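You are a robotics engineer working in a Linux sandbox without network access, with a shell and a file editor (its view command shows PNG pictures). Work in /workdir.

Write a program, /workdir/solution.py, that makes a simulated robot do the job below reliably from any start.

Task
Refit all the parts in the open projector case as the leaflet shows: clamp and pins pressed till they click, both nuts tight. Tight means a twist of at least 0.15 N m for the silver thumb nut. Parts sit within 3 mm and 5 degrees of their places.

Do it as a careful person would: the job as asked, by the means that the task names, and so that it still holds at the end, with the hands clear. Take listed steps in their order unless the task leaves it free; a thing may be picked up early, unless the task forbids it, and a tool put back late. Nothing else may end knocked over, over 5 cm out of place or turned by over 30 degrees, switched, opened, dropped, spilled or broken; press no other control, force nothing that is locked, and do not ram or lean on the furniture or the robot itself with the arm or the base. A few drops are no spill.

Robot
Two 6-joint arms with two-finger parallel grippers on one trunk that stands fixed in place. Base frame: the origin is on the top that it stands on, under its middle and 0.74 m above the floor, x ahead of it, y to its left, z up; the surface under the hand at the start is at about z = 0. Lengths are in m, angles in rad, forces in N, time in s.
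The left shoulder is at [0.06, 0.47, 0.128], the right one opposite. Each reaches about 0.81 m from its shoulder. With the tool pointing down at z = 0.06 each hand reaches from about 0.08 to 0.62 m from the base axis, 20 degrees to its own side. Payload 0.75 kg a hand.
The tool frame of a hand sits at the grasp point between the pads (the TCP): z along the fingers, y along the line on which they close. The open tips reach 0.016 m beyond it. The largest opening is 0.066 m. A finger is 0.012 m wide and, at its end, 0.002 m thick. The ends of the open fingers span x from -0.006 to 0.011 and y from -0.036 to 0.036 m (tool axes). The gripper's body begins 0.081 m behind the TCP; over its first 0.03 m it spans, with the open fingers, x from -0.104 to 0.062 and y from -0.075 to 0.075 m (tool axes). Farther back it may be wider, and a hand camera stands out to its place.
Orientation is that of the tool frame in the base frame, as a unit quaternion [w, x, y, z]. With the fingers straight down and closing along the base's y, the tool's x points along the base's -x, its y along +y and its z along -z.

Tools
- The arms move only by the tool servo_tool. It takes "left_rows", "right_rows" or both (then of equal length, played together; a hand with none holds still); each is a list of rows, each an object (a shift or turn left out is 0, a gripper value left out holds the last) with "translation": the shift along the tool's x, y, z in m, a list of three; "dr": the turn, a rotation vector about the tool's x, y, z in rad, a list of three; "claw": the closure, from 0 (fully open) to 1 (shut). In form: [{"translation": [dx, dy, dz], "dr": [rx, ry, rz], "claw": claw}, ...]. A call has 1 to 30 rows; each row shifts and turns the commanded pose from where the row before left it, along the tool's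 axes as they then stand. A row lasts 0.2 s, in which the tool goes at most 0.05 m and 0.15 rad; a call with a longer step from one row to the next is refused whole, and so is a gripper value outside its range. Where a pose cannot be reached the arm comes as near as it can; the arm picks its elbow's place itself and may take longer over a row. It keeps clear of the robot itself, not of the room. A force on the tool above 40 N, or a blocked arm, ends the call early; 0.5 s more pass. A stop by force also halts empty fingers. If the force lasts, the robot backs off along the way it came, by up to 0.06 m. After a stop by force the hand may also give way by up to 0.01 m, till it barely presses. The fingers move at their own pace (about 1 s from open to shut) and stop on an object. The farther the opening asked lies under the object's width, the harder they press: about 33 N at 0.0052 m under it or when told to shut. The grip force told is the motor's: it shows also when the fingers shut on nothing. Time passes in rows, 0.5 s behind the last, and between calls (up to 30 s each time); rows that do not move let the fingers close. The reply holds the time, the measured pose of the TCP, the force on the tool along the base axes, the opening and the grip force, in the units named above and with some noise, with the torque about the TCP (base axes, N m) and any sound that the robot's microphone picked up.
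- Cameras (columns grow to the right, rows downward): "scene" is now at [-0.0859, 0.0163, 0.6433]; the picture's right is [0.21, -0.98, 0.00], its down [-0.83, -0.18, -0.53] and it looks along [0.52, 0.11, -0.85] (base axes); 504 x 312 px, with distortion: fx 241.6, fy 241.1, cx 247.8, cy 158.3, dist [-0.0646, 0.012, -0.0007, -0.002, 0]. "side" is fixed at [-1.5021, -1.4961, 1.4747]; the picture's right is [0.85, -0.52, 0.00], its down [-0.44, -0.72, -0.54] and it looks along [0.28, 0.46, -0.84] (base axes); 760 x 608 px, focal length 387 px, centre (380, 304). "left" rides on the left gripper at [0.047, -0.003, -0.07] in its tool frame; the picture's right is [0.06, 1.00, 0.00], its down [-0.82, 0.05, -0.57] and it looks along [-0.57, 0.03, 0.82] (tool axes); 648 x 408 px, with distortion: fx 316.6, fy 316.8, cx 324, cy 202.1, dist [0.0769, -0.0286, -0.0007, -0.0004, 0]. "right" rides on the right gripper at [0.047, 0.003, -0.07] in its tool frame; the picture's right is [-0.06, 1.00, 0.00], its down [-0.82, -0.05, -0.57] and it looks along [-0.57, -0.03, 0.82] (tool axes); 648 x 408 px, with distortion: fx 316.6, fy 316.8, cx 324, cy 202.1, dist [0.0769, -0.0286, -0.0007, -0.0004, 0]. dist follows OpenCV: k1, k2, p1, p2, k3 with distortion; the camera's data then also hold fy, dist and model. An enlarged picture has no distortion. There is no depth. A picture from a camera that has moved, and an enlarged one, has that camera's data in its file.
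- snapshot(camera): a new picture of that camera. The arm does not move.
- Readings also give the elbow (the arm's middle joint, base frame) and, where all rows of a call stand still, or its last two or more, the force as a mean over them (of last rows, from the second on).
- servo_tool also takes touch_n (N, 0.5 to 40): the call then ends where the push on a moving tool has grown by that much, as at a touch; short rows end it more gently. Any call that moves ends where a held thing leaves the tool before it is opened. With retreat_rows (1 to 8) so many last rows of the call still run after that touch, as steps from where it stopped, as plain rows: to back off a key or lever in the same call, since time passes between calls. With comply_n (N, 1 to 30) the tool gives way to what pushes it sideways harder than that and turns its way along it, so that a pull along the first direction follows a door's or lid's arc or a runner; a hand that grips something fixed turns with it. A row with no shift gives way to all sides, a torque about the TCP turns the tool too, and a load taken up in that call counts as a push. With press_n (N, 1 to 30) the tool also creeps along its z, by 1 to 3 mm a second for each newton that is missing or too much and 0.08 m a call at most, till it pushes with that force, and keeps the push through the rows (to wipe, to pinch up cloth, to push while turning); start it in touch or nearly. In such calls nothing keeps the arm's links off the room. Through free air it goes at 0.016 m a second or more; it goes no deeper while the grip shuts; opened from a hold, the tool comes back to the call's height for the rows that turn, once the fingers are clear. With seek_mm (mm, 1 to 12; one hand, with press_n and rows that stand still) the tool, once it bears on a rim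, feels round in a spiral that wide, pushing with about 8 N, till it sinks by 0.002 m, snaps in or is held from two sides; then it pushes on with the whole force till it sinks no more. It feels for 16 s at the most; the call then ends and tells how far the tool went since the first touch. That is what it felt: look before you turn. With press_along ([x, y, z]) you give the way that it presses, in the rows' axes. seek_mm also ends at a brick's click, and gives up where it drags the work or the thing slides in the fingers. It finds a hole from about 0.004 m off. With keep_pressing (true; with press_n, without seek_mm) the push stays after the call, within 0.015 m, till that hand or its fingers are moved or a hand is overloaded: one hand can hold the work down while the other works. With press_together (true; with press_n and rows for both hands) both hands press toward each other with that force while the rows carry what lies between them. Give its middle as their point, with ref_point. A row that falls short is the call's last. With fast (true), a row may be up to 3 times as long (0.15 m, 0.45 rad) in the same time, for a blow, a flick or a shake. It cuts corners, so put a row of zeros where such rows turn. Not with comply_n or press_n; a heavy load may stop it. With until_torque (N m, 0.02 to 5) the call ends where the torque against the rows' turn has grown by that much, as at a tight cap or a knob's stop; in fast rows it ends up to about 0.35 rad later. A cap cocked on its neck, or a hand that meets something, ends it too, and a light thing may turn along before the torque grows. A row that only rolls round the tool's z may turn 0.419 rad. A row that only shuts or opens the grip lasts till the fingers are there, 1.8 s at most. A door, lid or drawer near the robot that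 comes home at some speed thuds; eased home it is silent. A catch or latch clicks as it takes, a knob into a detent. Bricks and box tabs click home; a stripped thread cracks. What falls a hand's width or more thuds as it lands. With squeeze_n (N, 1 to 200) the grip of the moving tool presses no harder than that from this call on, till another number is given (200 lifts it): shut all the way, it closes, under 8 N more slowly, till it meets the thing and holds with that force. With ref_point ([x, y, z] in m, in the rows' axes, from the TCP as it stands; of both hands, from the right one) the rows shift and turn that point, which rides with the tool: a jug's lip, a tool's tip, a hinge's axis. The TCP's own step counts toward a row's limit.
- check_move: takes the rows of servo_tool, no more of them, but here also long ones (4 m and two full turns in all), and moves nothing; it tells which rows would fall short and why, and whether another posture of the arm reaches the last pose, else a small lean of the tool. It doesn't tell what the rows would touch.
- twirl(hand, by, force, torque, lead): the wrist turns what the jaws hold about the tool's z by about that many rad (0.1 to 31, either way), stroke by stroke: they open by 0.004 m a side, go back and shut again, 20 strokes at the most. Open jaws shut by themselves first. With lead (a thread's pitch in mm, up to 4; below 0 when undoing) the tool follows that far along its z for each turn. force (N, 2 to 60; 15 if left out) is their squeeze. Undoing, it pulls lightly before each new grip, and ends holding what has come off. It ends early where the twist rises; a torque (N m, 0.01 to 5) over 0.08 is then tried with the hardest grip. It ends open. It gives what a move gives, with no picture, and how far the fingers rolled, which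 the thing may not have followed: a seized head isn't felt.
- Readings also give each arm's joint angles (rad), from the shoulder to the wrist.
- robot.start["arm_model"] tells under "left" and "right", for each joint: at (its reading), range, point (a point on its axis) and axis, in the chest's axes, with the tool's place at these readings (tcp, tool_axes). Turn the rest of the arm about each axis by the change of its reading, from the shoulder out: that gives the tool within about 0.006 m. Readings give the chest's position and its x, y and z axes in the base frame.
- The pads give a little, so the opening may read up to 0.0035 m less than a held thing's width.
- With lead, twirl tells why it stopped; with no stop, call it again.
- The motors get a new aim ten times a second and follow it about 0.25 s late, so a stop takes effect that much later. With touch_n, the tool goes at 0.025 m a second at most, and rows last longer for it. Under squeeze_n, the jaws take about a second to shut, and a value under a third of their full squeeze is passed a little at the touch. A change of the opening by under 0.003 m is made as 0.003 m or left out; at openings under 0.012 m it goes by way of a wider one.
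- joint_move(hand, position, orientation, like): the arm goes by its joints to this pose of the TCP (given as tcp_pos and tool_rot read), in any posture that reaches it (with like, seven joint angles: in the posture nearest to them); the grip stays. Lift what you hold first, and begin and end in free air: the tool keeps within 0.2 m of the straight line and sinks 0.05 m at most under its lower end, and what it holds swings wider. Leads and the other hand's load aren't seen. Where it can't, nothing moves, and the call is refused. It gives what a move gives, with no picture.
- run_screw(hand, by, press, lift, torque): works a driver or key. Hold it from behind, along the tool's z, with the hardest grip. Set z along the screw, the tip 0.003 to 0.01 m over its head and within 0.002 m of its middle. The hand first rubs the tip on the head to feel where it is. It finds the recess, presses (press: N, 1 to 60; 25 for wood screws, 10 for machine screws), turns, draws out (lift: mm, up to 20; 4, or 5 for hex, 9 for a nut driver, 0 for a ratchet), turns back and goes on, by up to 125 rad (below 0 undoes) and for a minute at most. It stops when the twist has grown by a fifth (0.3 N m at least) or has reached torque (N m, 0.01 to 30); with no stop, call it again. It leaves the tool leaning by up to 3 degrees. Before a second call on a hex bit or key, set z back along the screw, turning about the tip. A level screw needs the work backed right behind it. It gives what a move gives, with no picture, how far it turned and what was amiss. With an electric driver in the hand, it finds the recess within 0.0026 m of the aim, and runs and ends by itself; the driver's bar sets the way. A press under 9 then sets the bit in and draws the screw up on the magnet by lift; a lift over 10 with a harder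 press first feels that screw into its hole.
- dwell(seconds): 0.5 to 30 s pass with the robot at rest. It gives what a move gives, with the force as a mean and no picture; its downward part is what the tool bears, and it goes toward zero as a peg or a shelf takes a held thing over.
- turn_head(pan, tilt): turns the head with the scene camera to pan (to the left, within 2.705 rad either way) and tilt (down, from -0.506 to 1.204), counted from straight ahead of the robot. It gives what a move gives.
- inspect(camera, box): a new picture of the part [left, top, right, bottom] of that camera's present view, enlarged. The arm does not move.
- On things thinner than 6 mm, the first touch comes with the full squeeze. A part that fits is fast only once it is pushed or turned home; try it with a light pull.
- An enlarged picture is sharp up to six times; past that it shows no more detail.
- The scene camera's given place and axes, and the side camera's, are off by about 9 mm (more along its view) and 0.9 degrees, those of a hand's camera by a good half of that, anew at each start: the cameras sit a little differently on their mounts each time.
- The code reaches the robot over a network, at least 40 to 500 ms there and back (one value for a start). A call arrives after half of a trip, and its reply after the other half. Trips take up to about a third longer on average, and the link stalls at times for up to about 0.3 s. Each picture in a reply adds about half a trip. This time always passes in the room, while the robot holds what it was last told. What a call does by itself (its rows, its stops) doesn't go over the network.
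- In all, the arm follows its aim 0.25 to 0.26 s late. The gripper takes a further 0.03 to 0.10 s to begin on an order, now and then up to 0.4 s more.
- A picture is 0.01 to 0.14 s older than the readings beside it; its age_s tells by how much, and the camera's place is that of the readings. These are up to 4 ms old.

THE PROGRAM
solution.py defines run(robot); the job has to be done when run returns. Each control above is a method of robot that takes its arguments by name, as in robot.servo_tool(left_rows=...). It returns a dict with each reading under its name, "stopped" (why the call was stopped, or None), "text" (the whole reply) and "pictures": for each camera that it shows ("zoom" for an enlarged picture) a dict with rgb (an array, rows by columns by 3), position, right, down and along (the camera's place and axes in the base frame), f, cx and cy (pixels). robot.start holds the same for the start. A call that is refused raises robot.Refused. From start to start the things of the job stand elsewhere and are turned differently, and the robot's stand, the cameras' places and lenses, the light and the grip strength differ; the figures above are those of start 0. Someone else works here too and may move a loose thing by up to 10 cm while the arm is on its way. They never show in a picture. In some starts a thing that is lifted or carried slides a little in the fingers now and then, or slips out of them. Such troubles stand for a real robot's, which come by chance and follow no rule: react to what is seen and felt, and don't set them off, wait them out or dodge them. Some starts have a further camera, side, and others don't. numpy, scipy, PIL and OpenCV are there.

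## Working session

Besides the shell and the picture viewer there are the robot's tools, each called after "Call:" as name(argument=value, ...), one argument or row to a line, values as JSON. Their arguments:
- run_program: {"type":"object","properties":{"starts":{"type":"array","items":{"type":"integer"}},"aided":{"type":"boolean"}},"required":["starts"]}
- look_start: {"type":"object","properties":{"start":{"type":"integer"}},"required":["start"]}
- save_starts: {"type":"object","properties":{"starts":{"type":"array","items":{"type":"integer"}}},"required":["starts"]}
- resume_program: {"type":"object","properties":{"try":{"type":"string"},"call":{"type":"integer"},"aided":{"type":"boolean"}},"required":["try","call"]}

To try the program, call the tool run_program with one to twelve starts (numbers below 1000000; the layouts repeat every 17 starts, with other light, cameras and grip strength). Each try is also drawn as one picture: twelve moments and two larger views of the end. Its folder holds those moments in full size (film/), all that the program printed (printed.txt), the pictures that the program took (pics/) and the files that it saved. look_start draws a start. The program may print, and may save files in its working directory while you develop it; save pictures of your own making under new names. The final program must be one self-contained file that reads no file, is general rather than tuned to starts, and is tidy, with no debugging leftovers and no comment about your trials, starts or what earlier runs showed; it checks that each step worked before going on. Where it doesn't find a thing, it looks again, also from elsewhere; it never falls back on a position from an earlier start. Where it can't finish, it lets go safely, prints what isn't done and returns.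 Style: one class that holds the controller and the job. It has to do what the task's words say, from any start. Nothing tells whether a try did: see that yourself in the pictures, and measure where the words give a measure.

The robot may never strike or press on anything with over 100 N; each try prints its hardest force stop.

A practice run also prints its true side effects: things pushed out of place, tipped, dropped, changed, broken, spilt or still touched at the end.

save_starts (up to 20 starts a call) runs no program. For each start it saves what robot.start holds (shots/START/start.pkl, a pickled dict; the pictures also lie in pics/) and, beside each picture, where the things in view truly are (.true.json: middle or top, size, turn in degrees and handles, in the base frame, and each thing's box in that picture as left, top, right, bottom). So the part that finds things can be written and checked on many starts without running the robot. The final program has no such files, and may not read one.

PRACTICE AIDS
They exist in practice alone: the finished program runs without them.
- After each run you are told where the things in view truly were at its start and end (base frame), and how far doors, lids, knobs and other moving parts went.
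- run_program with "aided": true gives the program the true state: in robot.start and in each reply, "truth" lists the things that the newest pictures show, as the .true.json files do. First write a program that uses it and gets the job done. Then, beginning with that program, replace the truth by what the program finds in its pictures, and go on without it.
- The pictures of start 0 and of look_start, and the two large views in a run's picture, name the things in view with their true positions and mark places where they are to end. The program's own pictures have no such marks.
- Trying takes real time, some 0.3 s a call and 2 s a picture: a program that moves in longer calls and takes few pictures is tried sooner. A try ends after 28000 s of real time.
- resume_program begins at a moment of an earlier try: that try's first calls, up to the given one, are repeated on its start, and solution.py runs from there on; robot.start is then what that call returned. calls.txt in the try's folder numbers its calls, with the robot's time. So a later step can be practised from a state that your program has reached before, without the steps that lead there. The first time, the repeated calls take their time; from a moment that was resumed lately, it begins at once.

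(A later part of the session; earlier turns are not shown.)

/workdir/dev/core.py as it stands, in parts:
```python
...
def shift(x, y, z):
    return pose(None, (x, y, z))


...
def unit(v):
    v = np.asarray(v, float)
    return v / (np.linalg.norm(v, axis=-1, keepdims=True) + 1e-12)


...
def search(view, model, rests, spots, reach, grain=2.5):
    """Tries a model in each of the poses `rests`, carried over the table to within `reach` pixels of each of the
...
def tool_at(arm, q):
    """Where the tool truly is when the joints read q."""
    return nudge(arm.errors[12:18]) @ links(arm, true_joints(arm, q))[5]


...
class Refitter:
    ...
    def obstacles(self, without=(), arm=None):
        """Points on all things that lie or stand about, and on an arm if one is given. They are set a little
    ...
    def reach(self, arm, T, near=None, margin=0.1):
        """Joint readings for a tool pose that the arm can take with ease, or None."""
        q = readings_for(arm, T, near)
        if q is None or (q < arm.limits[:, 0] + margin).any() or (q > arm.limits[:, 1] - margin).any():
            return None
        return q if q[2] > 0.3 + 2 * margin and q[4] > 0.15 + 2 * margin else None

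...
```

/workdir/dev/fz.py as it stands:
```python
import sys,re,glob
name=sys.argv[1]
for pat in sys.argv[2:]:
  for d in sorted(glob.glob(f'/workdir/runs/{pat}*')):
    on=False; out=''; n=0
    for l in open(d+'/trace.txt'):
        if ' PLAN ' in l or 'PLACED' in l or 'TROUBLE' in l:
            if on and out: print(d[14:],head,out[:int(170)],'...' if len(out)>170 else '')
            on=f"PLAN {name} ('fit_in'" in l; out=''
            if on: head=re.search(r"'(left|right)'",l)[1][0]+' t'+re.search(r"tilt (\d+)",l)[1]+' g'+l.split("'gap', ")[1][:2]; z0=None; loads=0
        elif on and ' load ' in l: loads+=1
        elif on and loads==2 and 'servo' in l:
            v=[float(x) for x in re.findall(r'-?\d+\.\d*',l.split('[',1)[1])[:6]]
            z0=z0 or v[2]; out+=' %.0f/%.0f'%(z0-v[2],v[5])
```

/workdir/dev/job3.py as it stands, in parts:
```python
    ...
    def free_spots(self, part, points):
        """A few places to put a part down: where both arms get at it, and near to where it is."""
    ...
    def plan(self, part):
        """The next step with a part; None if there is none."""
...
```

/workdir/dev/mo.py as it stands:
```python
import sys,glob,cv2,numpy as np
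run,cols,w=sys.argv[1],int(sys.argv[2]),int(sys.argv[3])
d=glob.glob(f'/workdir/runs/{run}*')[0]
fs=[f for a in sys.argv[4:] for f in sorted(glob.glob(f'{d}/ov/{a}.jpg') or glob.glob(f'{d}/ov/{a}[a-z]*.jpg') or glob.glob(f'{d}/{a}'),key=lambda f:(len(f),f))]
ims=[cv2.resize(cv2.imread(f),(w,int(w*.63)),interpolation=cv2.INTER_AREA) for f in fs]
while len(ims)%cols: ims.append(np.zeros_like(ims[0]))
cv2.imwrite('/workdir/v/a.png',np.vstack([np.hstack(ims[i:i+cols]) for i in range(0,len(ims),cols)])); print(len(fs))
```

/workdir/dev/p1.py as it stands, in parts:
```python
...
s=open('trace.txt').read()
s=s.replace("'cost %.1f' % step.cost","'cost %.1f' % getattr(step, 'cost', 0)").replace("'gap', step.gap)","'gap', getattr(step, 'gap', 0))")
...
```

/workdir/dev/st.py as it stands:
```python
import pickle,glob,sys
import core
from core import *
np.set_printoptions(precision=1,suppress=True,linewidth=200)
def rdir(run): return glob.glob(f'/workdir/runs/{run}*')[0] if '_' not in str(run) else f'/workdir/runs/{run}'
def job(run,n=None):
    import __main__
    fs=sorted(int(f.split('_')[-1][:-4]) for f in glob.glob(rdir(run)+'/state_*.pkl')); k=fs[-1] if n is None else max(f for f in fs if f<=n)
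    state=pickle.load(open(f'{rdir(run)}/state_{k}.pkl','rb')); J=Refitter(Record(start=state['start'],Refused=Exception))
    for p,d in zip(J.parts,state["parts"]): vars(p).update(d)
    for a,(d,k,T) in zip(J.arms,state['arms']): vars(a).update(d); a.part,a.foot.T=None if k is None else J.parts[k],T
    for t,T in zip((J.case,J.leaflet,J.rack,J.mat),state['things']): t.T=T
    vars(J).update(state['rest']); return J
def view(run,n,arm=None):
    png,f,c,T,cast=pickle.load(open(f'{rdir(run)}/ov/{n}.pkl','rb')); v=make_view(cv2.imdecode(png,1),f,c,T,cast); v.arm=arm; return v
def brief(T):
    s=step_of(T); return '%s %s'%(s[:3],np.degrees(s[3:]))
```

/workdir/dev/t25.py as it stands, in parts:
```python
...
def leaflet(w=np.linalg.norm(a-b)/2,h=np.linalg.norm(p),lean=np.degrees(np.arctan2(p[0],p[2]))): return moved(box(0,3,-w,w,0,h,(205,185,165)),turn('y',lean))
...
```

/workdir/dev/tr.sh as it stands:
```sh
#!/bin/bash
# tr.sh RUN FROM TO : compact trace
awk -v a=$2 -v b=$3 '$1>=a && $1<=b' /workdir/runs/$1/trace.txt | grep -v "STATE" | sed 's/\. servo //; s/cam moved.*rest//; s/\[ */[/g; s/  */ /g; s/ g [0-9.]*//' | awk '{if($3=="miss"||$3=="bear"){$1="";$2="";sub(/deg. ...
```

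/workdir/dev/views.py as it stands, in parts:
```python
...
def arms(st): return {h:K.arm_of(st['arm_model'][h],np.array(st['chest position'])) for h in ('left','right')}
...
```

```bash
cd /workdir/dev; ./tr.sh 028_start8 520 735 150 | cut -c1-190 | grep -vE "^[0-9]+ +(case|\. joint)" | awk 'NR<=200' | head -150
```

```text
521  load 0.71 [-0.3 0.1 -0.4] [0.4 -0.3 0. ]
522  PLAN clamp ('hand_over', 'left', 'cost 4.7', 'tilt 45', 'gap', 27.0) 2s
524  r 16 [268.8 -88.7 79. ] F [3.7 3.7 -2.1] Mz 0.13 gap 3.9
526  load 0.71 [-0.1 0. -0.3] [-0.3 0.8 -0.1]
527  l 1 [301.7 435.9 300.6] F [1.5 -0.7 0.5] gap 26.9
529  l 30 [295.3 -7.9 140.1] F [-0.1 0.6 1.8] gap 26.9
530  look clamp True 0.94 [-0.3 -1.2 2.2] [0.8 0.2 -0.2]
531  l 5 [297.7 -32.1 123. ] F [-2.9 5. 0.3] Mz -0.12 gap 26.9 |  miss [-0.5 -0.7 1.4] 
532  look clamp True 0.90 [0.1 -0.3 1.7] [0.9 0.3 0.1]
533  l 4 [298. -43.4 114.9] F [-3.8 6. 0.6] Mz -0.19 gap 26.9 |  miss [-0.6 -0.4 -0.9] 
534  l 4 [295.6 -50.6 106.3] F [-3.1 5.7 0.9] Mz -0.11 gap 26.9 |  miss [0.4 1. 0.3] 
535  l 1 [295.2 -51.6 106.6] F [-2.4 5.4 0.2] gap 14.8
536  l 2 [295.3 -51.7 106.6] F [-2.2 4.5 1.9] Mz -0.10 gap 14.8
537  r 1 [268.9 -90.1 79.9] F [-0.2 0.6 -2.7] Mz -0.13 gap 16.0
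538  r 8 [268.1 -128.8 118.7] F [4.1 3.7 -1.9] gap 16.0 |  miss [1.3 0.1 0.2] 
540  r 18 [300.7 -434.3 302. ] F [-0.3 -0.4 -2.2] gap 16.0
542  load 0.77 [0.4 0.1 0.2] [-0.2 0. -0.4]
543  PLAN clamp ('fit_in', 'left', 'cost 2.5', 'tilt 22', 'gap', 23.0) 0s
545  l 17 [457.1 59.6 123.7] F [7.9 -10.1 2. ] gap 14.8
548  load 0.71 [-0. -0. -0.1] [-0. 0. 0.]
549  l 5 [460.2 59.8 101.1] F [-1.5 1.9 0.9] gap 14.8 |  miss [-1.8 0.1 -5.9] 
550  l 2 [458.4 60.1 95.9] F [1.9 -3.4 2.1] gap 14.8 |  miss [0. -0.2 -0.7] 
553  load 0.72 [0. -0. -0.] [0. 0. 0.]
554  l 3 [458. 60.4 90.8] F [1.5 -1.4 2.7] gap 14.8 |  miss [0.6 -0.4 -1.8] 
555  l 2 [459.7 59.8 88.8] F [-5.4 7.7 -1.8] gap 14.8 |  miss [-0.9 0.1 -1.3] 
556  l 2 [458.2 60.1 86.2] F [-2.8 3.2 0.5] gap 14.8 |  miss [0.1 -0.2 -0.5] 
557  l 2 [458. 59.9 85. ] F [-0.2 -0.4 1.2] gap 14.8 |  miss [0.5 -0.1 -2. ] 
558  l 2 [458.4 59.1 84. ] F [1.3 -1.7 2.7] gap 14.8 |  miss [0.4 0.7 -2.2] 
559  l 2 [458.8 59.1 81.3] F [0.4 -0.7 2. ] gap 14.8 |  miss [0.1 1. -0.5] 
560  l 2 [459.1 59.5 77.7] F [6.2 -8.3 -0.7] gap 14.8 |  miss [-0.2 0.8 0.4] 
561  l 2 [459. 59.5 76.2] F [6.2 -8.9 2.2] Mz 0.11 gap 14.8 |  miss [-0.3 1.1 -1.7] 
562  l 2 [459.1 59.6 76.2] F [5.7 -8.9 1.2] gap 14.8 |  miss [-0.6 1.3 -3.2] 
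563  l 2 [459. 59.7 76.2] F [5.6 -7. 1.2] gap 14.8 |  miss [-0.8 1.5 -3.2] 
564  l 1 [457.4 61.2 75.9] F [1.7 1.6 6.5] Mz -0.22 gap 14.8 |  bear 6 [2.7 -0.6 -1.3]
565  l 1 [457.4 61.2 75.9] F [1.5 2.7 7.4] Mz -0.21 gap 14.8 |  bear 6 [2.8 -0.7 -1.2]
566  l 1 [456.7 60.9 75.2] F [4.5 -1.3 14.8] Mz -0.21 gap 14.8 |  bear 10 [4.2 -0. -0.3]
567  l 1 [456.7 61. 75.2] F [6.8 -5.1 16. ] Mz -0.12 gap 14.8 |  bear 10 [4.5 0.1 -0.2]
568  l 1 [456.5 61.3 75.2] F [7.9 -4.6 22.7] Mz -0.24 gap 14.8 |  bear 14 [5.6 0.4 0.1]
569  l 1 [456.5 61.3 75.2] F [12. -8.4 25.4] Mz -0.28 gap 14.8 |  bear 16 [6.3 1.1 0.3]
570  l 1 [456.3 61.4 75.2] F [6.7 0.3 25.8] Mz -0.41 gap 14.8 |  bear 18 [6.7 1.2 0.4]
571  l 1 [456.2 61.6 75.1] F [16.2 -10. 30.6] Mz -0.38 gap 15.2 |  bear 20 [7.5 1.7 0.7]
572  l 1 [444.1 60.6 55.6] F [9.4 -4.1 19.3] Mz -0.19 gap 15.2 |  bear 22 [23.3 1.6 21.2]
573  l 2 [447.5 58.1 54. ] F [-11.6 6.2 12.7] Mz 0.26 gap 14.8 |  bear 0 [12.2 1.4 20.4]
574  l 10 [452.2 56.3 89.2] F [-0.9 -1.7 -4.1] gap 14.8 |  miss [6.5 3.6 5.9] 
577  load 0.41 [-0.8 0. 5.1] [-1. 73.7 -0.8]
577  TROUBLE the left arm cannot go on in a line
578  l 1 [453.4 56.6 91.5] F [0.9 -1.8 -2.6] gap 14.8
579  l 8 [457.7 60.5 135.6] F [0. -1. -3.1] gap 14.8 |  miss [-4.5 -4.1 0.8] 
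580  r 1 [299.9 -435. 304.7] F [1.2 -0.2 1.2] gap 16.0
581  PLAN clamp ('fit_in', 'left', 'cost 10.5', 'tilt 51', 'gap', 23.0) 0s
583  l 30 [482.2 62.7 137.9] F [0. -2. 3.1] Mz 0.13 gap 14.8
584  l 2 [482.3 62.3 132.7] F [1.1 -0.6 2.4] Mz 0.17 gap 14.8
587  load 0.59 [-1.9 0.2 2.4] [1.1 22.3 1. ]
588  PLAN clamp ('hand_over', 'right', 'cost 7.4', 'tilt 59', 'gap', 27.0) 1s
590  l 24 [282.8 -53.1 95.8] F [0.2 -0.6 1.5] Mz -0.18 gap 14.8
592  load 0.50 [2. 0. 2.4] [0.9 -14.5 -0.4]
592  TROUBLE the clamp has turned in the fingers
593  l 1 [282.5 -52.3 94.1] F [1.2 -0.7 1.8] Mz -0.15 gap 14.8
594  r 1 [299.8 -435.4 305.3] F [0.3 -0.1 0.9] gap 16.0
595  PLAN clamp ('put_down', 'left', 'cost 1.0', 'tilt 0', 'gap', 23.0) 0s
597  l 19 [163.6 76.7 118.5] F [0.5 -2.1 -3. ] gap 14.8
599  load 0.47 [-3.7 -0.3 7.2] [-0.6 0.4 -0.7]
600  l 4 [161. 80.4 103.2] F [-0.8 -0.6 2.2] gap 14.8 |  miss [0.4 -0.5 -0.5] 
601  l 2 [161.3 80.2 98.7] F [0.5 -1. 3.1] gap 14.8 |  miss [0.1 -0.3 0.5] 
602  l 2 [161.7 80.1 94.8] F [0.3 0.1 1.9] gap 14.8 |  miss [-0.3 -0.2 -0.1] 
603  l 2 [161.7 80.1 91.1] F [-0.6 -1.4 3. ] gap 14.8 |  miss [-0.3 -0.2 -0.3] 
604  l 2 [161.5 80.7 87.8] F [0.9 -1.1 2.7] gap 14.8 |  miss [-0.1 -0.8 -0.7] 
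605  l 2 [161.8 79.8 83.9] F [0.5 -0.4 3. ] gap 14.8 |  miss [-0.4 0. -0.1] 
606  l 2 [162. 79.4 80.7] F [-0.3 -0.9 2.6] gap 14.8 |  miss [-0.6 0.5 -0.8] 
607  l 2 [162. 79.4 76.9] F [-0.3 -0.6 2.4] gap 14.8 |  miss [-0.6 0.5 -0.2] 
608  l 2 [162. 79.6 73.4] F [0.8 -0.1 2.9] gap 14.8 |  miss [-0.6 0.3 -0.5] 
609  l 2 [162.5 78.4 71.6] F [0.8 0.3 9.1] gap 14.8 |  miss [-1.1 1.5 -2.2] 
610  l 2 [163.2 77.9 70.9] F [0.2 -3.3 7.6] gap 14.8 |  miss [-1.8 2.1 -3.3] 
611  l 2 [163.6 77.7 70.6] F [-0.1 -3.2 9.6] gap 14.8 |  miss [-2.1 2.4 -3.7] 
612  l 3 [164. 77.1 70.2] F [1.6 -2.5 9.7] gap 14.8 |  miss [-2.6 3.1 -3.6] 
613  l 1 [164. 77.1 70.2] F [0. 0.4 0. ] gap 28.9
614  l 8 [161. 80.3 125.9] F [-0.2 -0.4 -4.4] gap 28.9 |  miss [0.3 -0.3 1.8] 
615  look clamp False 0.19 [0. 0. 0.] [0. -0. -0.]
615  LOOK ROUND, missing ['clamp']
617  l 18 [303. 437.5 301.4] F [1.5 0.1 -0.1] gap 28.9
634  LOOKED ROUND, missing []
635  PLAN clamp None 8s
635  TROUBLE there is no way to bring the clamp to its place
636  l 1 [301.8 437.8 303. ] F [1.7 -0.6 0.4] gap 28.9
637  r 1 [299.7 -435.5 305.6] F [-0.1 0.1 -0.1] gap 16.0
637  LOOK ROUND, missing ['clamp']
654  LOOKED ROUND, missing []
655  PLAN clamp ('pick_up', 'right', 'cost 2.8', 'tilt 16', 'gap', 20.0) 12s
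656  r 1 [299.5 -435.7 305.5] F [-1.7 0.1 -2.2] gap 19.9
658  r 20 [260.6 22.9 83.1] F [-4. -7.7 -1.2] gap 19.9
659  look clamp True 0.35 [-5.5 7.5 -9.4] [5.8 4.4 -0.6]
659  TROUBLE the clamp has moved
660  l 1 [300.7 438.1 303.8] F [0.7 -0.8 -0.1] gap 28.9
661  r 1 [260.6 23.1 82.9] F [-2.3 -6.7 0.7] gap 19.9
662  PLAN clamp ('pick_up', 'right', 'cost 2.2', 'tilt 11', 'gap', 20.0) 21s
664  r 6 [266.4 24.8 82.3] F [4.8 8.3 -0.4] gap 19.9
665  look clamp True 0.37 [0.3 -0. -0.1] [1.9 0.1 -0.6]
666  r 5 [261.1 22.4 56.9] F [4.4 12.6 0.2] gap 19.9 |  miss [0.4 -0.3 1.7] 
667  look clamp True 0.40 [-0.5 2.1 3.8] [2.3 0.1 2.1]
668  r 3 [256.2 22.2 49.9] F [-0.2 0.4 2.1] gap 19.9 |  miss [-0.8 -0.4 -2.5] 
669  r 4 [254.6 20.6 38.2] F [0.3 1.4 1.7] gap 19.9 |  miss [0.3 0.1 1.2] 
670  r 1 [255. 18.8 37.9] F [-1.5 -4.8 4.9] gap 3.1
671  r 2 [255. 18.8 37.9] F [-1.8 -5.3 5.9] gap 3.1
672  r 7 [255.6 18.7 76.3] F [3. 5.6 -11.9] Mz 0.15 gap 2.7 |  miss [-0.5 0.5 16.4] 
674  load 0.39 [0.5 1.2 7.6] [0.9 0.9 0.1]
675  PLAN clamp ('hand_over', 'left', 'cost 4.7', 'tilt 45', 'gap', 27.0) 2s
677  r 20 [249.3 11.8 43.1] F [-1.7 -2.9 -6.9] Mz 0.09 gap 3.1 stopped in row 5 (right hand): the force on the tool passed its limit at 50 N (the read
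677  TROUBLE the right arm was stopped: stopped in row 5 (right hand): the force on the tool passed its limit at 50 N (the readings are from after the
678  l 1 [300.4 438.2 304.2] F [-0.3 0.8 -0.2] gap 28.9
679  r 1 [249.4 11.3 39.8] F [2. 6. -5.7] Mz 0.16 gap 3.1
680  r 8 [251.8 9. 70.9] F [3. 5.7 -12.2] Mz 0.34 gap 2.7 |  miss [-2.4 2.7 13.8] 
681  PLAN clamp ('hand_over', 'left', 'cost 4.7', 'tilt 45', 'gap', 27.0) 2s
683  r 19 [243.6 3. 45.5] F [-2.4 -2.2 -5.9] Mz 0.12 gap 3.1 stopped in row 5 (right hand): the force on the tool passed its limit at 40 N (the readin
683  TROUBLE the right arm was stopped: stopped in row 5 (right hand): the force on the tool passed its limit at 40 N (the readings are from after the
684  l 1 [300.4 438.2 304.3] F [0. 0.3 -0.5] gap 28.9
685  r 1 [243.5 1.9 41. ] F [3.6 6.8 -5.2] Mz 0.20 gap 3.1
686  r 8 [244. -1.3 71.6] F [2.7 5.8 -12. ] Mz 0.26 gap 2.7 |  miss [-0.5 3.7 14.2] 
687  PLAN clamp ('put_down', 'right', 'cost 2.8', 'tilt 0', 'gap', 13.0) 0s
689  r 14 [105.6 94.9 61.4] F [-0.1 14.4 -3.6] Mz -0.74 gap 10.5
691  load 0.29 [0.5 -0. -1. ] [-1.9 -90.6 1.5]
691  TROUBLE the right arm cannot go on in a line
692  l 1 [300.4 438.2 304.3] F [0.4 -0.4 -0.9] gap 28.9
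693  r 1 [105.8 95. 62.5] F [0.6 9.2 -6.5] Mz -0.65 gap 10.5
694  PLAN clamp ('put_down', 'right', 'cost 2.3', 'tilt 0', 'gap', 13.0) 0s
696  r 6 [109.4 98.2 88.5] F [-0.1 -7.6 -9.8] Mz -0.65 gap 9.7
698  load 0.29 [-0.2 0. 0. ] [0.1 0.4 0.3]
699  r 4 [105.8 97.2 60.5] F [2.4 12.3 -7.7] Mz -0.81 gap 10.9 |  miss [-4.8 3.7 14.2] 
700  r 4 [104.8 99. 66.4] F [2.1 10.6 -10.5] Mz -0.80 gap 10.9 |  miss [-4. 1.8 8.5] 
701  r 3 [104.1 99.9 67.5] F [2.9 8.9 -11.4] Mz -0.78 gap 11.3 |  miss [-3.4 0.8 7.4] 
702  r 3 [103.6 99.9 65.7] F [2.8 18.4 -11.9] Mz -0.70 gap 11.3 |  miss [-2.9 0.8 9.2] 
703  r 3 [103.3 99.8 64.2] F [5.2 33.8 -12.1] Mz -0.70 gap 11.3 |  miss [-2.6 0.9 10.7] 
704  r 2 [102.3 100.7 60.5] F [5.7 31.7 -7.1] Mz -0.79 gap 11.7 |  miss [-1.6 -0.2 -0.2] 
705  r 2 [101.9 101. 60.7] F [3.5 19.9 -10.9] Mz -0.68 gap 11.7 |  miss [-1.2 -0.5 -4.1] 
706  r 2 [101.8 101. 60.9] F [3.3 15. -7.5] Mz -0.74 gap 11.7 |  miss [-1.1 -0.6 -4.2] 
707  r 2 [101.7 101.1 61.1] F [3.5 14.7 -7.9] Mz -0.73 gap 11.7 |  miss [-1. -0.7 -4.2] 
708  r 1 [79. 103.9 70.8] F [-0.6 3.3 -2.6] gap 18.7
709  r 6 [82.8 104. 129. ] F [0.3 -7.3 -1.8] gap 18.7 |  miss [17.7 -4. -28.6] 
710  look clamp False 0.21 [0. 0. 0.] [0. 0. 0.]
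710  LOOK ROUND, missing ['clamp']
712  r 24 [300. -434.5 301.9] F [4.8 0.8 3.3] gap 18.7
729  CASE MOVED [-160.1 100.3 0. ] [0. 0. 6.9]
729  LOOKED ROUND, missing []
730  CASE MOVED [5.3 2. 0. ] [0. 0. -0.3]
730  PLAN clamp ('pick_up', 'right', 'cost 8.0', 'tilt 4', 'gap', 20.0) 4s
732  r 22 [143.3 69.7 66.1] F [-0.6 -9. -0.7] gap 18.7
733  look clamp True 0.55 [-0.7 4.1 2.2] [-2.7 0.2 -2.3]
734  r 5 [153.6 69. 43.2] F [0. 0.6 1.7] gap 18.7 |  miss [-6.2 0.1 -1.3] 
735  r 2 [141.4 68.6 40.4] F [-0.4 -3.6 0.3] gap 18.7 |  miss [6. 0.8 2.7] 
```

View /workdir/runs/028_start8/film.png

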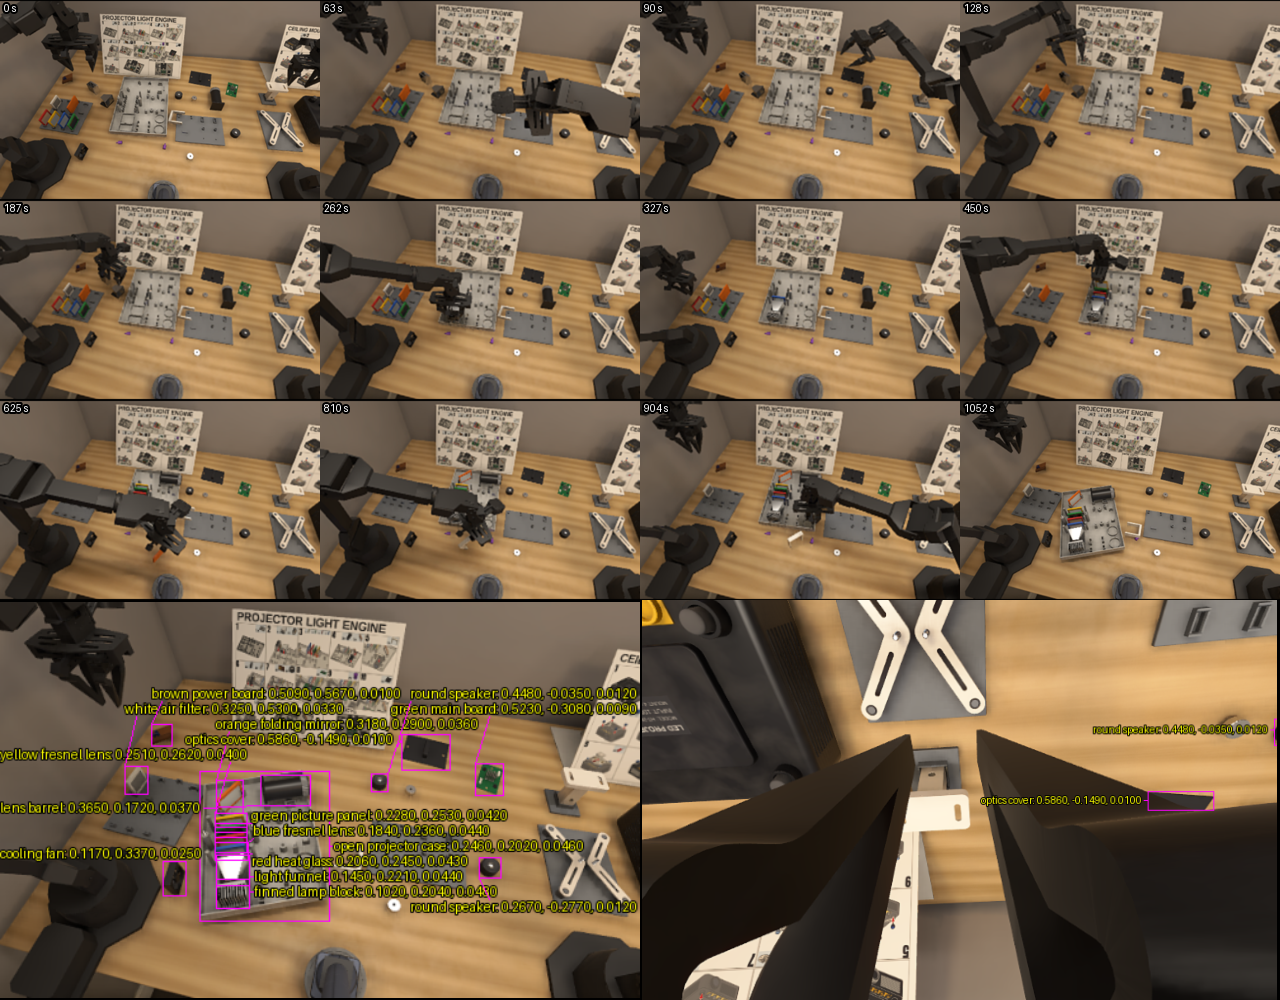

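```bash
cd /workdir/dev; export OMP_NUM_THREADS=1 OPENBLAS_NUM_THREADS=1; python fz.py clamp 01 020 021 022 023 024 028 | awk '$3!="t0" && $3!="t1" && $3!="t2"' | cut -c1-200; cat > t58.py <<'EOF'
import glob,re,numpy as np,collections
Q=collections.defaultdict(list); L=collections.defaultdict(list); M=[]
for f in sorted(glob.glob('/workdir/runs/02[0368]_start*/trace.txt')):
    cur=None; qs=[]; prev=''
    for l in open(f):
        w=l.split()
        if len(w)<3: continue
        if w[2]=='PLAN':
            m=re.search(r"PLAN (.*) \('(\w+)'",l); cur=m and (m[1].replace('first ','').replace('second ',''),m[2]); qs=[]
        if w[2]=='look' and cur and cur[1]=='pick_up': qs.append(float(re.search(r'(True|False) (\S+)',l)[2]))
        if w[2]=='load' and cur and cur[1]=='pick_up' and qs:
            Q[cur[0]].append(min(qs)); L[cur[0]].append(float(w[3])); qs=[]
            m=re.search(r'miss \[(.*)\]',prev)
            if m: M.append((float(m[1].split()[2]),cur[0],f[14:25],w[0]))
        prev=l
for k in Q: print(k.ljust(13),len(Q[k]),np.sort(Q[k])[:5],'%.2f'%np.median(Q[k]),'load',np.sort(L[k])[:4],'%.2f'%np.median(L[k]))
print(sorted(M)[-8:])
EOF
python t58.py; ./tr.sh 028_start9 728 748 170
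```

```text
funnel        23 [0.73 0.74 0.75 0.75 0.77] 0.79 load [0.75 0.76 0.76 0.77] 0.81
lamp block    25 [0.4  0.61 0.61 0.64 0.69] 0.74 load [0.72 0.72 0.73 0.73] 0.81
blue lens     23 [0.59 0.66 0.67 0.67 0.67] 0.74 load [0.58 0.62 0.63 0.63] 0.65
red glass     28 [0.53 0.55 0.56 0.57 0.61] 0.74 load [0.58 0.59 0.6  0.6 ] 0.66
green panel   23 [0.62 0.66 0.66 0.67 0.68] 0.77 load [0.56 0.56 0.58 0.59] 0.62
yellow lens   23 [0.59 0.63 0.65 0.71 0.71] 0.81 load [0.59 0.59 0.61 0.62] 0.65
lens barrel   31 [0.54 0.61 0.61 0.63 0.64] 0.74 load [0.61 0.65 0.66 0.66] 0.71
mirror        24 [0.76 0.77 0.79 0.79 0.81] 0.86 load [0.7  0.73 0.75 0.75] 0.81
clamp         27 [0.37 0.5  0.53 0.53 0.65] 0.77 load [0.37 0.39 0.54 0.62] 0.71
fan           20 [0.7  0.72 0.73 0.77 0.78] 0.81 load [0.6  0.64 0.65 0.66] 0.69
filter        21 [0.39 0.45 0.45 0.48 0.64] 0.78 load [0.47 0.55 0.58 0.6 ] 0.73
power board   29 [0.53 0.6  0.61 0.65 0.71] 0.75 load [0.65 0.67 0.69 0.69] 0.76
speaker       58 [0.4  0.4  0.42 0.44 0.45] 0.64 load [0.41 0.43 0.46 0.5 ] 0.61
main board    27 [0.57 0.58 0.61 0.64 0.69] 0.77 load [0.72 0.75 0.77 0.77] 0.80
pin           33 [0.4  0.43 0.43 0.44 0.44] 0.49 load [0.48 0.48 0.5  0.5 ] 0.56
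cover         19 [0.64 0.7  0.75 0.76 0.77] 0.79 load [0.71 0.72 0.73 0.74] 0.80
nut           41 [0.53 0.61 0.61 0.61 0.62] 0.65 load [0.61 0.62 0.63 0.63] 0.67
[(13.0, 'lens barrel', '026_start6/', '482'), (13.1, 'fan', '023_start7/', '588'), (13.7, 'lens barrel', '020_start13', '384'), (14.3, 'lens barrel', '028_start5/', '368'), (15.7, 'lens barrel', '026_start5/', '714'), (16.4, 'clamp', '028_start8/', '674'), (16.8, 'nut', '020_start16', '1292'), (26.0, 'clamp', '028_start8/', '746')]

728  PLAN power board ('pick_up', 'left', 'cost 2.8', 'tilt 8', 'gap', 66.0) 153s
729  l 1 [405.3 176.7 110. ] F [3. -2.6 -0.2] gap 66.0
730  . joint l [405.1 176.5 110. ] F [0.3 -1. -0.4] gap 66.0
731  l 16 [624.6 462.9 75.3] F [-10.1 -0.6 0.1] gap 66.0
732  look power board True 0.65 [-0.2 -0.1 4.7] [0.4 -3.8 -5.7]
733  l 6 [637.4 471.3 49.1] F [0.7 -0.2 2.3] gap 66.0 |  miss [-0.6 -1.5 -1.6] 
734  l 1 [637.7 470.4 48.4] F [-2.5 0.5 0.4] gap 66.0 |  miss [-0.8 -0.6 0.8] 
735  look power board True 0.75 [-0.8 0.4 -0.6] [0.7 -1.8 -3.3]
736  l 4 [639.1 469.4 32.8] F [2.8 -0.7 2.8] gap 66.0 |  miss [-0.4 -0.6 0. ] 
737  l 3 [640.2 468.9 26. ] F [0.6 0.6 3.7] gap 66.0 |  miss [-0.4 -1.6 -0.9] 
738  l 1 [640.2 469.3 25.4] F [-4.7 -0.8 3.9] gap 56.8
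739  l 2 [640.3 469.3 25.4] F [-4.4 -0.5 4.8] gap 56.8
740  l 7 [639.3 469.2 72.1] F [1.7 0.2 -3.8] gap 56.8 |  miss [1.2 -0.1 8.4] 
742  load 0.76 [-0. 0. -0.4] [0.7 -0.3 -0. ]
743  PLAN power board ('put_down', 'left', 'cost 3.4', 'tilt 19', 'gap', 65.0) 27s
744  . joint l [640.2 470.7 74.9] F [-3.1 0.7 0.2] gap 56.8
744  TROUBLE the left arm finds no free way
745  l 1 [639.8 470.6 74.1] F [-3.5 -0.5 0. ] gap 56.8
746  r 1 [281.8 -447.1 306.4] F [0.3 0.3 -0.8] gap 15.8
747  PLAN power board ('put_down', 'left', 'cost 3.4', 'tilt 19', 'gap', 65.0) 22s
748  . joint l [638. 470.1 70.6] F [-10.9 -0.8 -1.3] gap 56.8
748  TROUBLE the left arm finds no free way
Traceback (most recent call last):
  File "/workdir/dev/fz.py", line 6, in <module>
    for l in open(d+'/trace.txt'):
             ~~~~^^^^^^^^^^^^^^^^
FileNotFoundError: [Errno 2] No such file or directory: '/workdir/runs/010_start0/trace.txt'
```

```bash
cd /workdir/dev; export OMP_NUM_THREADS=1 OPENBLAS_NUM_THREADS=1; python fz.py clamp 019 020 021 022 023 024 028 2>/dev/null| awk '$3!="t0" && $3!="t1" && $3!="t2"' | cut -c1-200; cat > t59.py <<'EOF'
from st import *
import time
J=job('028_start9',743); arm=J.arms[0]; part=arm.part
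t=time.time(); s=J.plan(part); print(s.action.__name__, s.T[:3,3], s.lift, time.time()-t)
goal=J.reach(arm,shift(0,0,s.lift)@s.T,margin=0); pts=J.obstacles(arm=J.arms[1])
room=lambda q: J.room(arm,q,arm.gap,pts,18,load=True)
np.set_printoptions(precision=2)
print(arm.q,goal,room(arm.q),room(goal),J.walls)
T=tool_at(arm,arm.q); print(T, J.leaflet.T)
for lift in (30,60,100,160):
    inward=unit((arm.shoulder-T[:3,3])*(1,1,0))
    print(lift,[None if q is None else round(room(q),1) for pull in (0,.5,1.2) for q in [J.reach(arm,shift(*(Z+pull*inward)*lift)@T,arm.q,.03)]],
      [None if q is None else round(room(q),1) for pull in (0,.5,1.2) for G in [tool_at(arm,goal)] for q in [J.reach(arm,shift(*(Z+pull*unit((arm.shoulder-G[:3,3])*(1,1,0)))*lift)@G,goal,.03)]])
print([round(room(arm.q+(goal-arm.q)*s),1) for s in np.linspace(0,1,21)])
print(J.free_spots(part,J.obstacles([part])))
EOF
python t59.py; python mo.py 028_start9 2 600 film/*  >/dev/null; ls ../runs/028_start9/film | head -20
```

```text
028_start8 l t22 g23  0/3 2/-2 5/0 6/1 7/3 10/2 13/-1 15/2 15/1 15/1 15/6 15/7 16/15 16/16 16/23 16/25 16/26 16/31 35/19 37/13 2/-4 
028_start9 l t23 g23  0/2 4/2 7/2 11/3 13/3 15/7 16/11 16/14 16/17 17/18 17/7 18/3 -43/-3 
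put_down [137.8 -45.2  24.2] 55.0 19.92286205291748
[-0.09  0.83  0.82  0.27  1.42 -2.69] [1.3  0.73 0.98 0.38 1.54 1.33] 12.440509412025563 18 [(array([1., 0., 0.]), np.float64(791.0)), (array([0., 1., 0.]), np.float64(593.0))]
[[  0.87   0.47   0.11 646.41]
 [  0.49  -0.85  -0.2  481.25]
 [ -0.     0.23  -0.97  69.53]
 [  0.     0.     0.     1.  ]] [[  1.     0.    -0.03 598.8 ]
 [ -0.     1.     0.01 125.56]
 [  0.03  -0.01   1.    -3.6 ]
 [  0.     0.     0.     1.  ]]
30 [np.float64(12.4), np.float64(12.7), np.float64(13.1)] [18, 18, 18]
60 [np.float64(12.4), np.float64(13.0), np.float64(13.8)] [18, 18, 18]
100 [None, np.float64(13.4), np.float64(14.7)] [18, 18, 18]
160 [None, np.float64(14.0), np.float64(16.1)] [None, 18, 18]
[np.float64(12.4), 18, np.float64(16.4), np.float64(-1.7), np.float64(-0.8), np.float64(4.4), np.float64(12.9), 18, 18, 18, 18, np.float64(4.4), np.float64(-1.7), np.float64(8.4), 18, 18, 18, 18, 18, 18, 18]
[array([130., -45.,   0.]), array([100., -90.,   0.]), array([145., -90.,   0.]), array([325.,   0.,   0.]), array([595., 465.,   0.])]
00_0s.png
01_50s.png
02_97s.png
03_127s.png
04_196s.png
05_251s.png
06_353s.png
07_451s.png
08_627s.png
09_780s.png
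10_1026s.png
11_1126s.png
```

```bash
cd /workdir/dev; cat > t58.py <<'EOF'
import glob,re,numpy as np,collections
M=[]
for f in sorted(glob.glob('/workdir/runs/02[0368]_start*/trace.txt')):
    cur=None; qs=[]; prev=['','']
    for l in open(f):
        w=l.split()
        if len(w)<3: continue
        if w[2]=='PLAN':
            m=re.search(r"PLAN (.*) \('(\w+)'",l); cur=m and (m[1].replace('first ','').replace('second ',''),m[2])
        if w[2]=='load' and cur and cur[1]=='pick_up':
            m=re.search(r'F \[(.*?)\]',prev[0])
            if m: M.append((float(m[1].split()[2]),cur[0],f[14:25],w[0]))
        prev=[prev[1],l]
print(len(M),sorted(M)[:14])
EOF
python t58.py; grep -n "def case_shape" -A32 scenery.py; grep -n "def judge" -B2 -A22 detect.py; python mo.py 028_start8 3 420 615 659 665 667 733; echo
```

```text
475 [(-15.5, 'nut', '020_start16', '1292'), (-14.0, 'clamp', '028_start8/', '746'), (-11.9, 'clamp', '028_start8/', '674'), (-7.2, 'lens barrel', '020_start14', '573'), (-6.4, 'lens barrel', '026_start8/', '398'), (-6.3, 'lens barrel', '023_start1/', '327'), (-6.2, 'lens barrel', '023_start2/', '366'), (-6.2, 'lens barrel', '028_start8/', '366'), (-6.1, 'lens barrel', '020_start14', '482'), (-6.1, 'lens barrel', '020_start14', '654'), (-6.1, 'lens barrel', '023_start7/', '427'), (-6.0, 'lens barrel', '020_start12', '365'), (-5.9, 'lens barrel', '026_start5/', '714'), (-5.8, 'lens barrel', '023_start3/', '367')]
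28:def case_shape():
29-    """The case, with its origin in the middle of its floor's upper face."""
30-    shape = box(-160, 160, -118, 118, -4.8, 0, GREY) + mirrored(box(157, 160, -115, 115, 0, 19.5, GREY), 'x')
31-    for x0, x1, y in ((-160, 160, 115), (-160, 67.5, -118), (132.5, 160, -118)):
32-        shape += box(x0, x1, y, y + 3, 0, 19.5, GREY)
33-    for x in (-45, -21, 3, 27):
34-        shape += slot(x, 55, 3.5, 29.5, 6, 22)
35-    shape += slot(100, 55, 3.5, 36.5, 6, 22, 45) + slot(-145, -18, 4.5, 26.5, 6, 20) + slot(-112, -18, 8, 25.5, 6, 18)
36-    shape += slot(-5, -94, 4.5, 29.5, 4, 16, 90) + slot(100, -22, 3.5, 27.5, 5, 18, 90)
37-    shape += socket(-133, 55, 15.5, 26.5, 12) + socket(-87, 55, 22.5, 26.5, 10) + box(88, 112, -100, -92, 0, 5.7, GREY)
38-    shape += socket(72.5, -75, 3, 8.5, 12) + socket(127.5, -75, 3, 8.5, 12)
39-    for x in (-131, -78):
40-        shape += lathe([(18.6, 0), (21.9, 0), (21.9, 9), (19.5, 9), (18.6, 8.2)], GREY, (x, -85), hollow=True)
41-    corner = guide(46.5, 18.5, 29.5, 25, 'y', GREY) + guide(26.5, 36.5, 46.5, 25, 'x', GREY)
42-    corner += box(38.6, 46.5, 18.6, 26.5, 0, 19.8, GREY)
43-    shape += moved(mirrored(mirrored(corner, 'y') + tube(2.7, 7.5, 0, 19.6, GREY, (36, 0)), 'x'), shift(-5, -46, 0))
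44-    shape += moved(mirrored(mirrored(rod(4, 0, 53, GREY, (42, 42), sides=16), 'x'), 'y'), shift(-8, 55, 0))
45-    for y in (8, 102):
46-        shape += rod(7, 0, 53, GREY, (-9, y)) + lathe([(2.5, 53), (2.5, 67), (1.5, 68)], MIRROR, (-9, y), sides=16)
47-    return shape
48-
49-
50-def rack_shape():
51-    shape = box(-91.5, 91.5, -85, 85, -FLOOR, 0, SLATE)
52-    for x, size in ((66, (8, 25.5)), (22, (3.5, 36.5)), (-22, (4.5, 29.5)), (-66, (4.5, 26.5))):
53-        shape += slot(x, -44.5, 3.5, 29.5, 4, 12, 0, SLATE) + slot(x, 41.3, *size, 4, 12, 0, SLATE)
54-    return shape
55-
56-
57-def mat_shape():
58-    shape = box(-100, 100, -65, 65, -FLOOR, 0, SLATE) + box(-74, -50, -26, -18, 0, 6, SLATE)
59-    for side in (-1, 1):
60-        shape += socket(40 + 27.5 * side, 45, 3, 8.5, 8, SLATE) + tube(2.7, 5.7, 0, 11, SLATE, (40 + 25 * side, 0))
18-
19-
20:def judge(view, model, T, covariance, under, reaches=(8, 5, 3)):
21-    """Fits a model to a view, and rates how surely it is there (0 to 1)."""
22-    found = fit([view], model, T, covariance, reaches, [under], rough=0.2 if view.arm else 0)
23-    match, found.share = colour_match(view, model, found.T, under)
24-    found.quality = found.score * match * min(1.0, 0.4 + found.share) * min(1.0, found.count / 30)
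25-    return found
26-
27-
28-def upright_spread(T, mm, degrees, middle=(0, 0, 0)):
29-    """The covariance, in the frame T, for deviations along the base's axes and about the point `middle` of T."""
30-    A = adjoint(inverse(T) @ shift(*apply(T, middle)))
31-    return A @ spread(mm, degrees) @ A.T
32-
33-
34-def best_fits(view, model, tries, under, count, mm, degrees):
35-    """Judges the first few tries that differ from each other."""
36-    chosen = []
37-    for _, T in tries:
38-        apart = [np.linalg.norm(apply(T, model.middle) - apply(other, model.middle)) for other in chosen]
39-        near = [other for other, d in zip(chosen, apart) if d < 0.6 * model.radius]
40-        if len(near) < 4 and all(angle(T, other) > 20 or np.abs(T - other)[:3, 3].max() > 12 for other in near):
41-            chosen.append(T)
42-            if len(chosen) == count:
5
```

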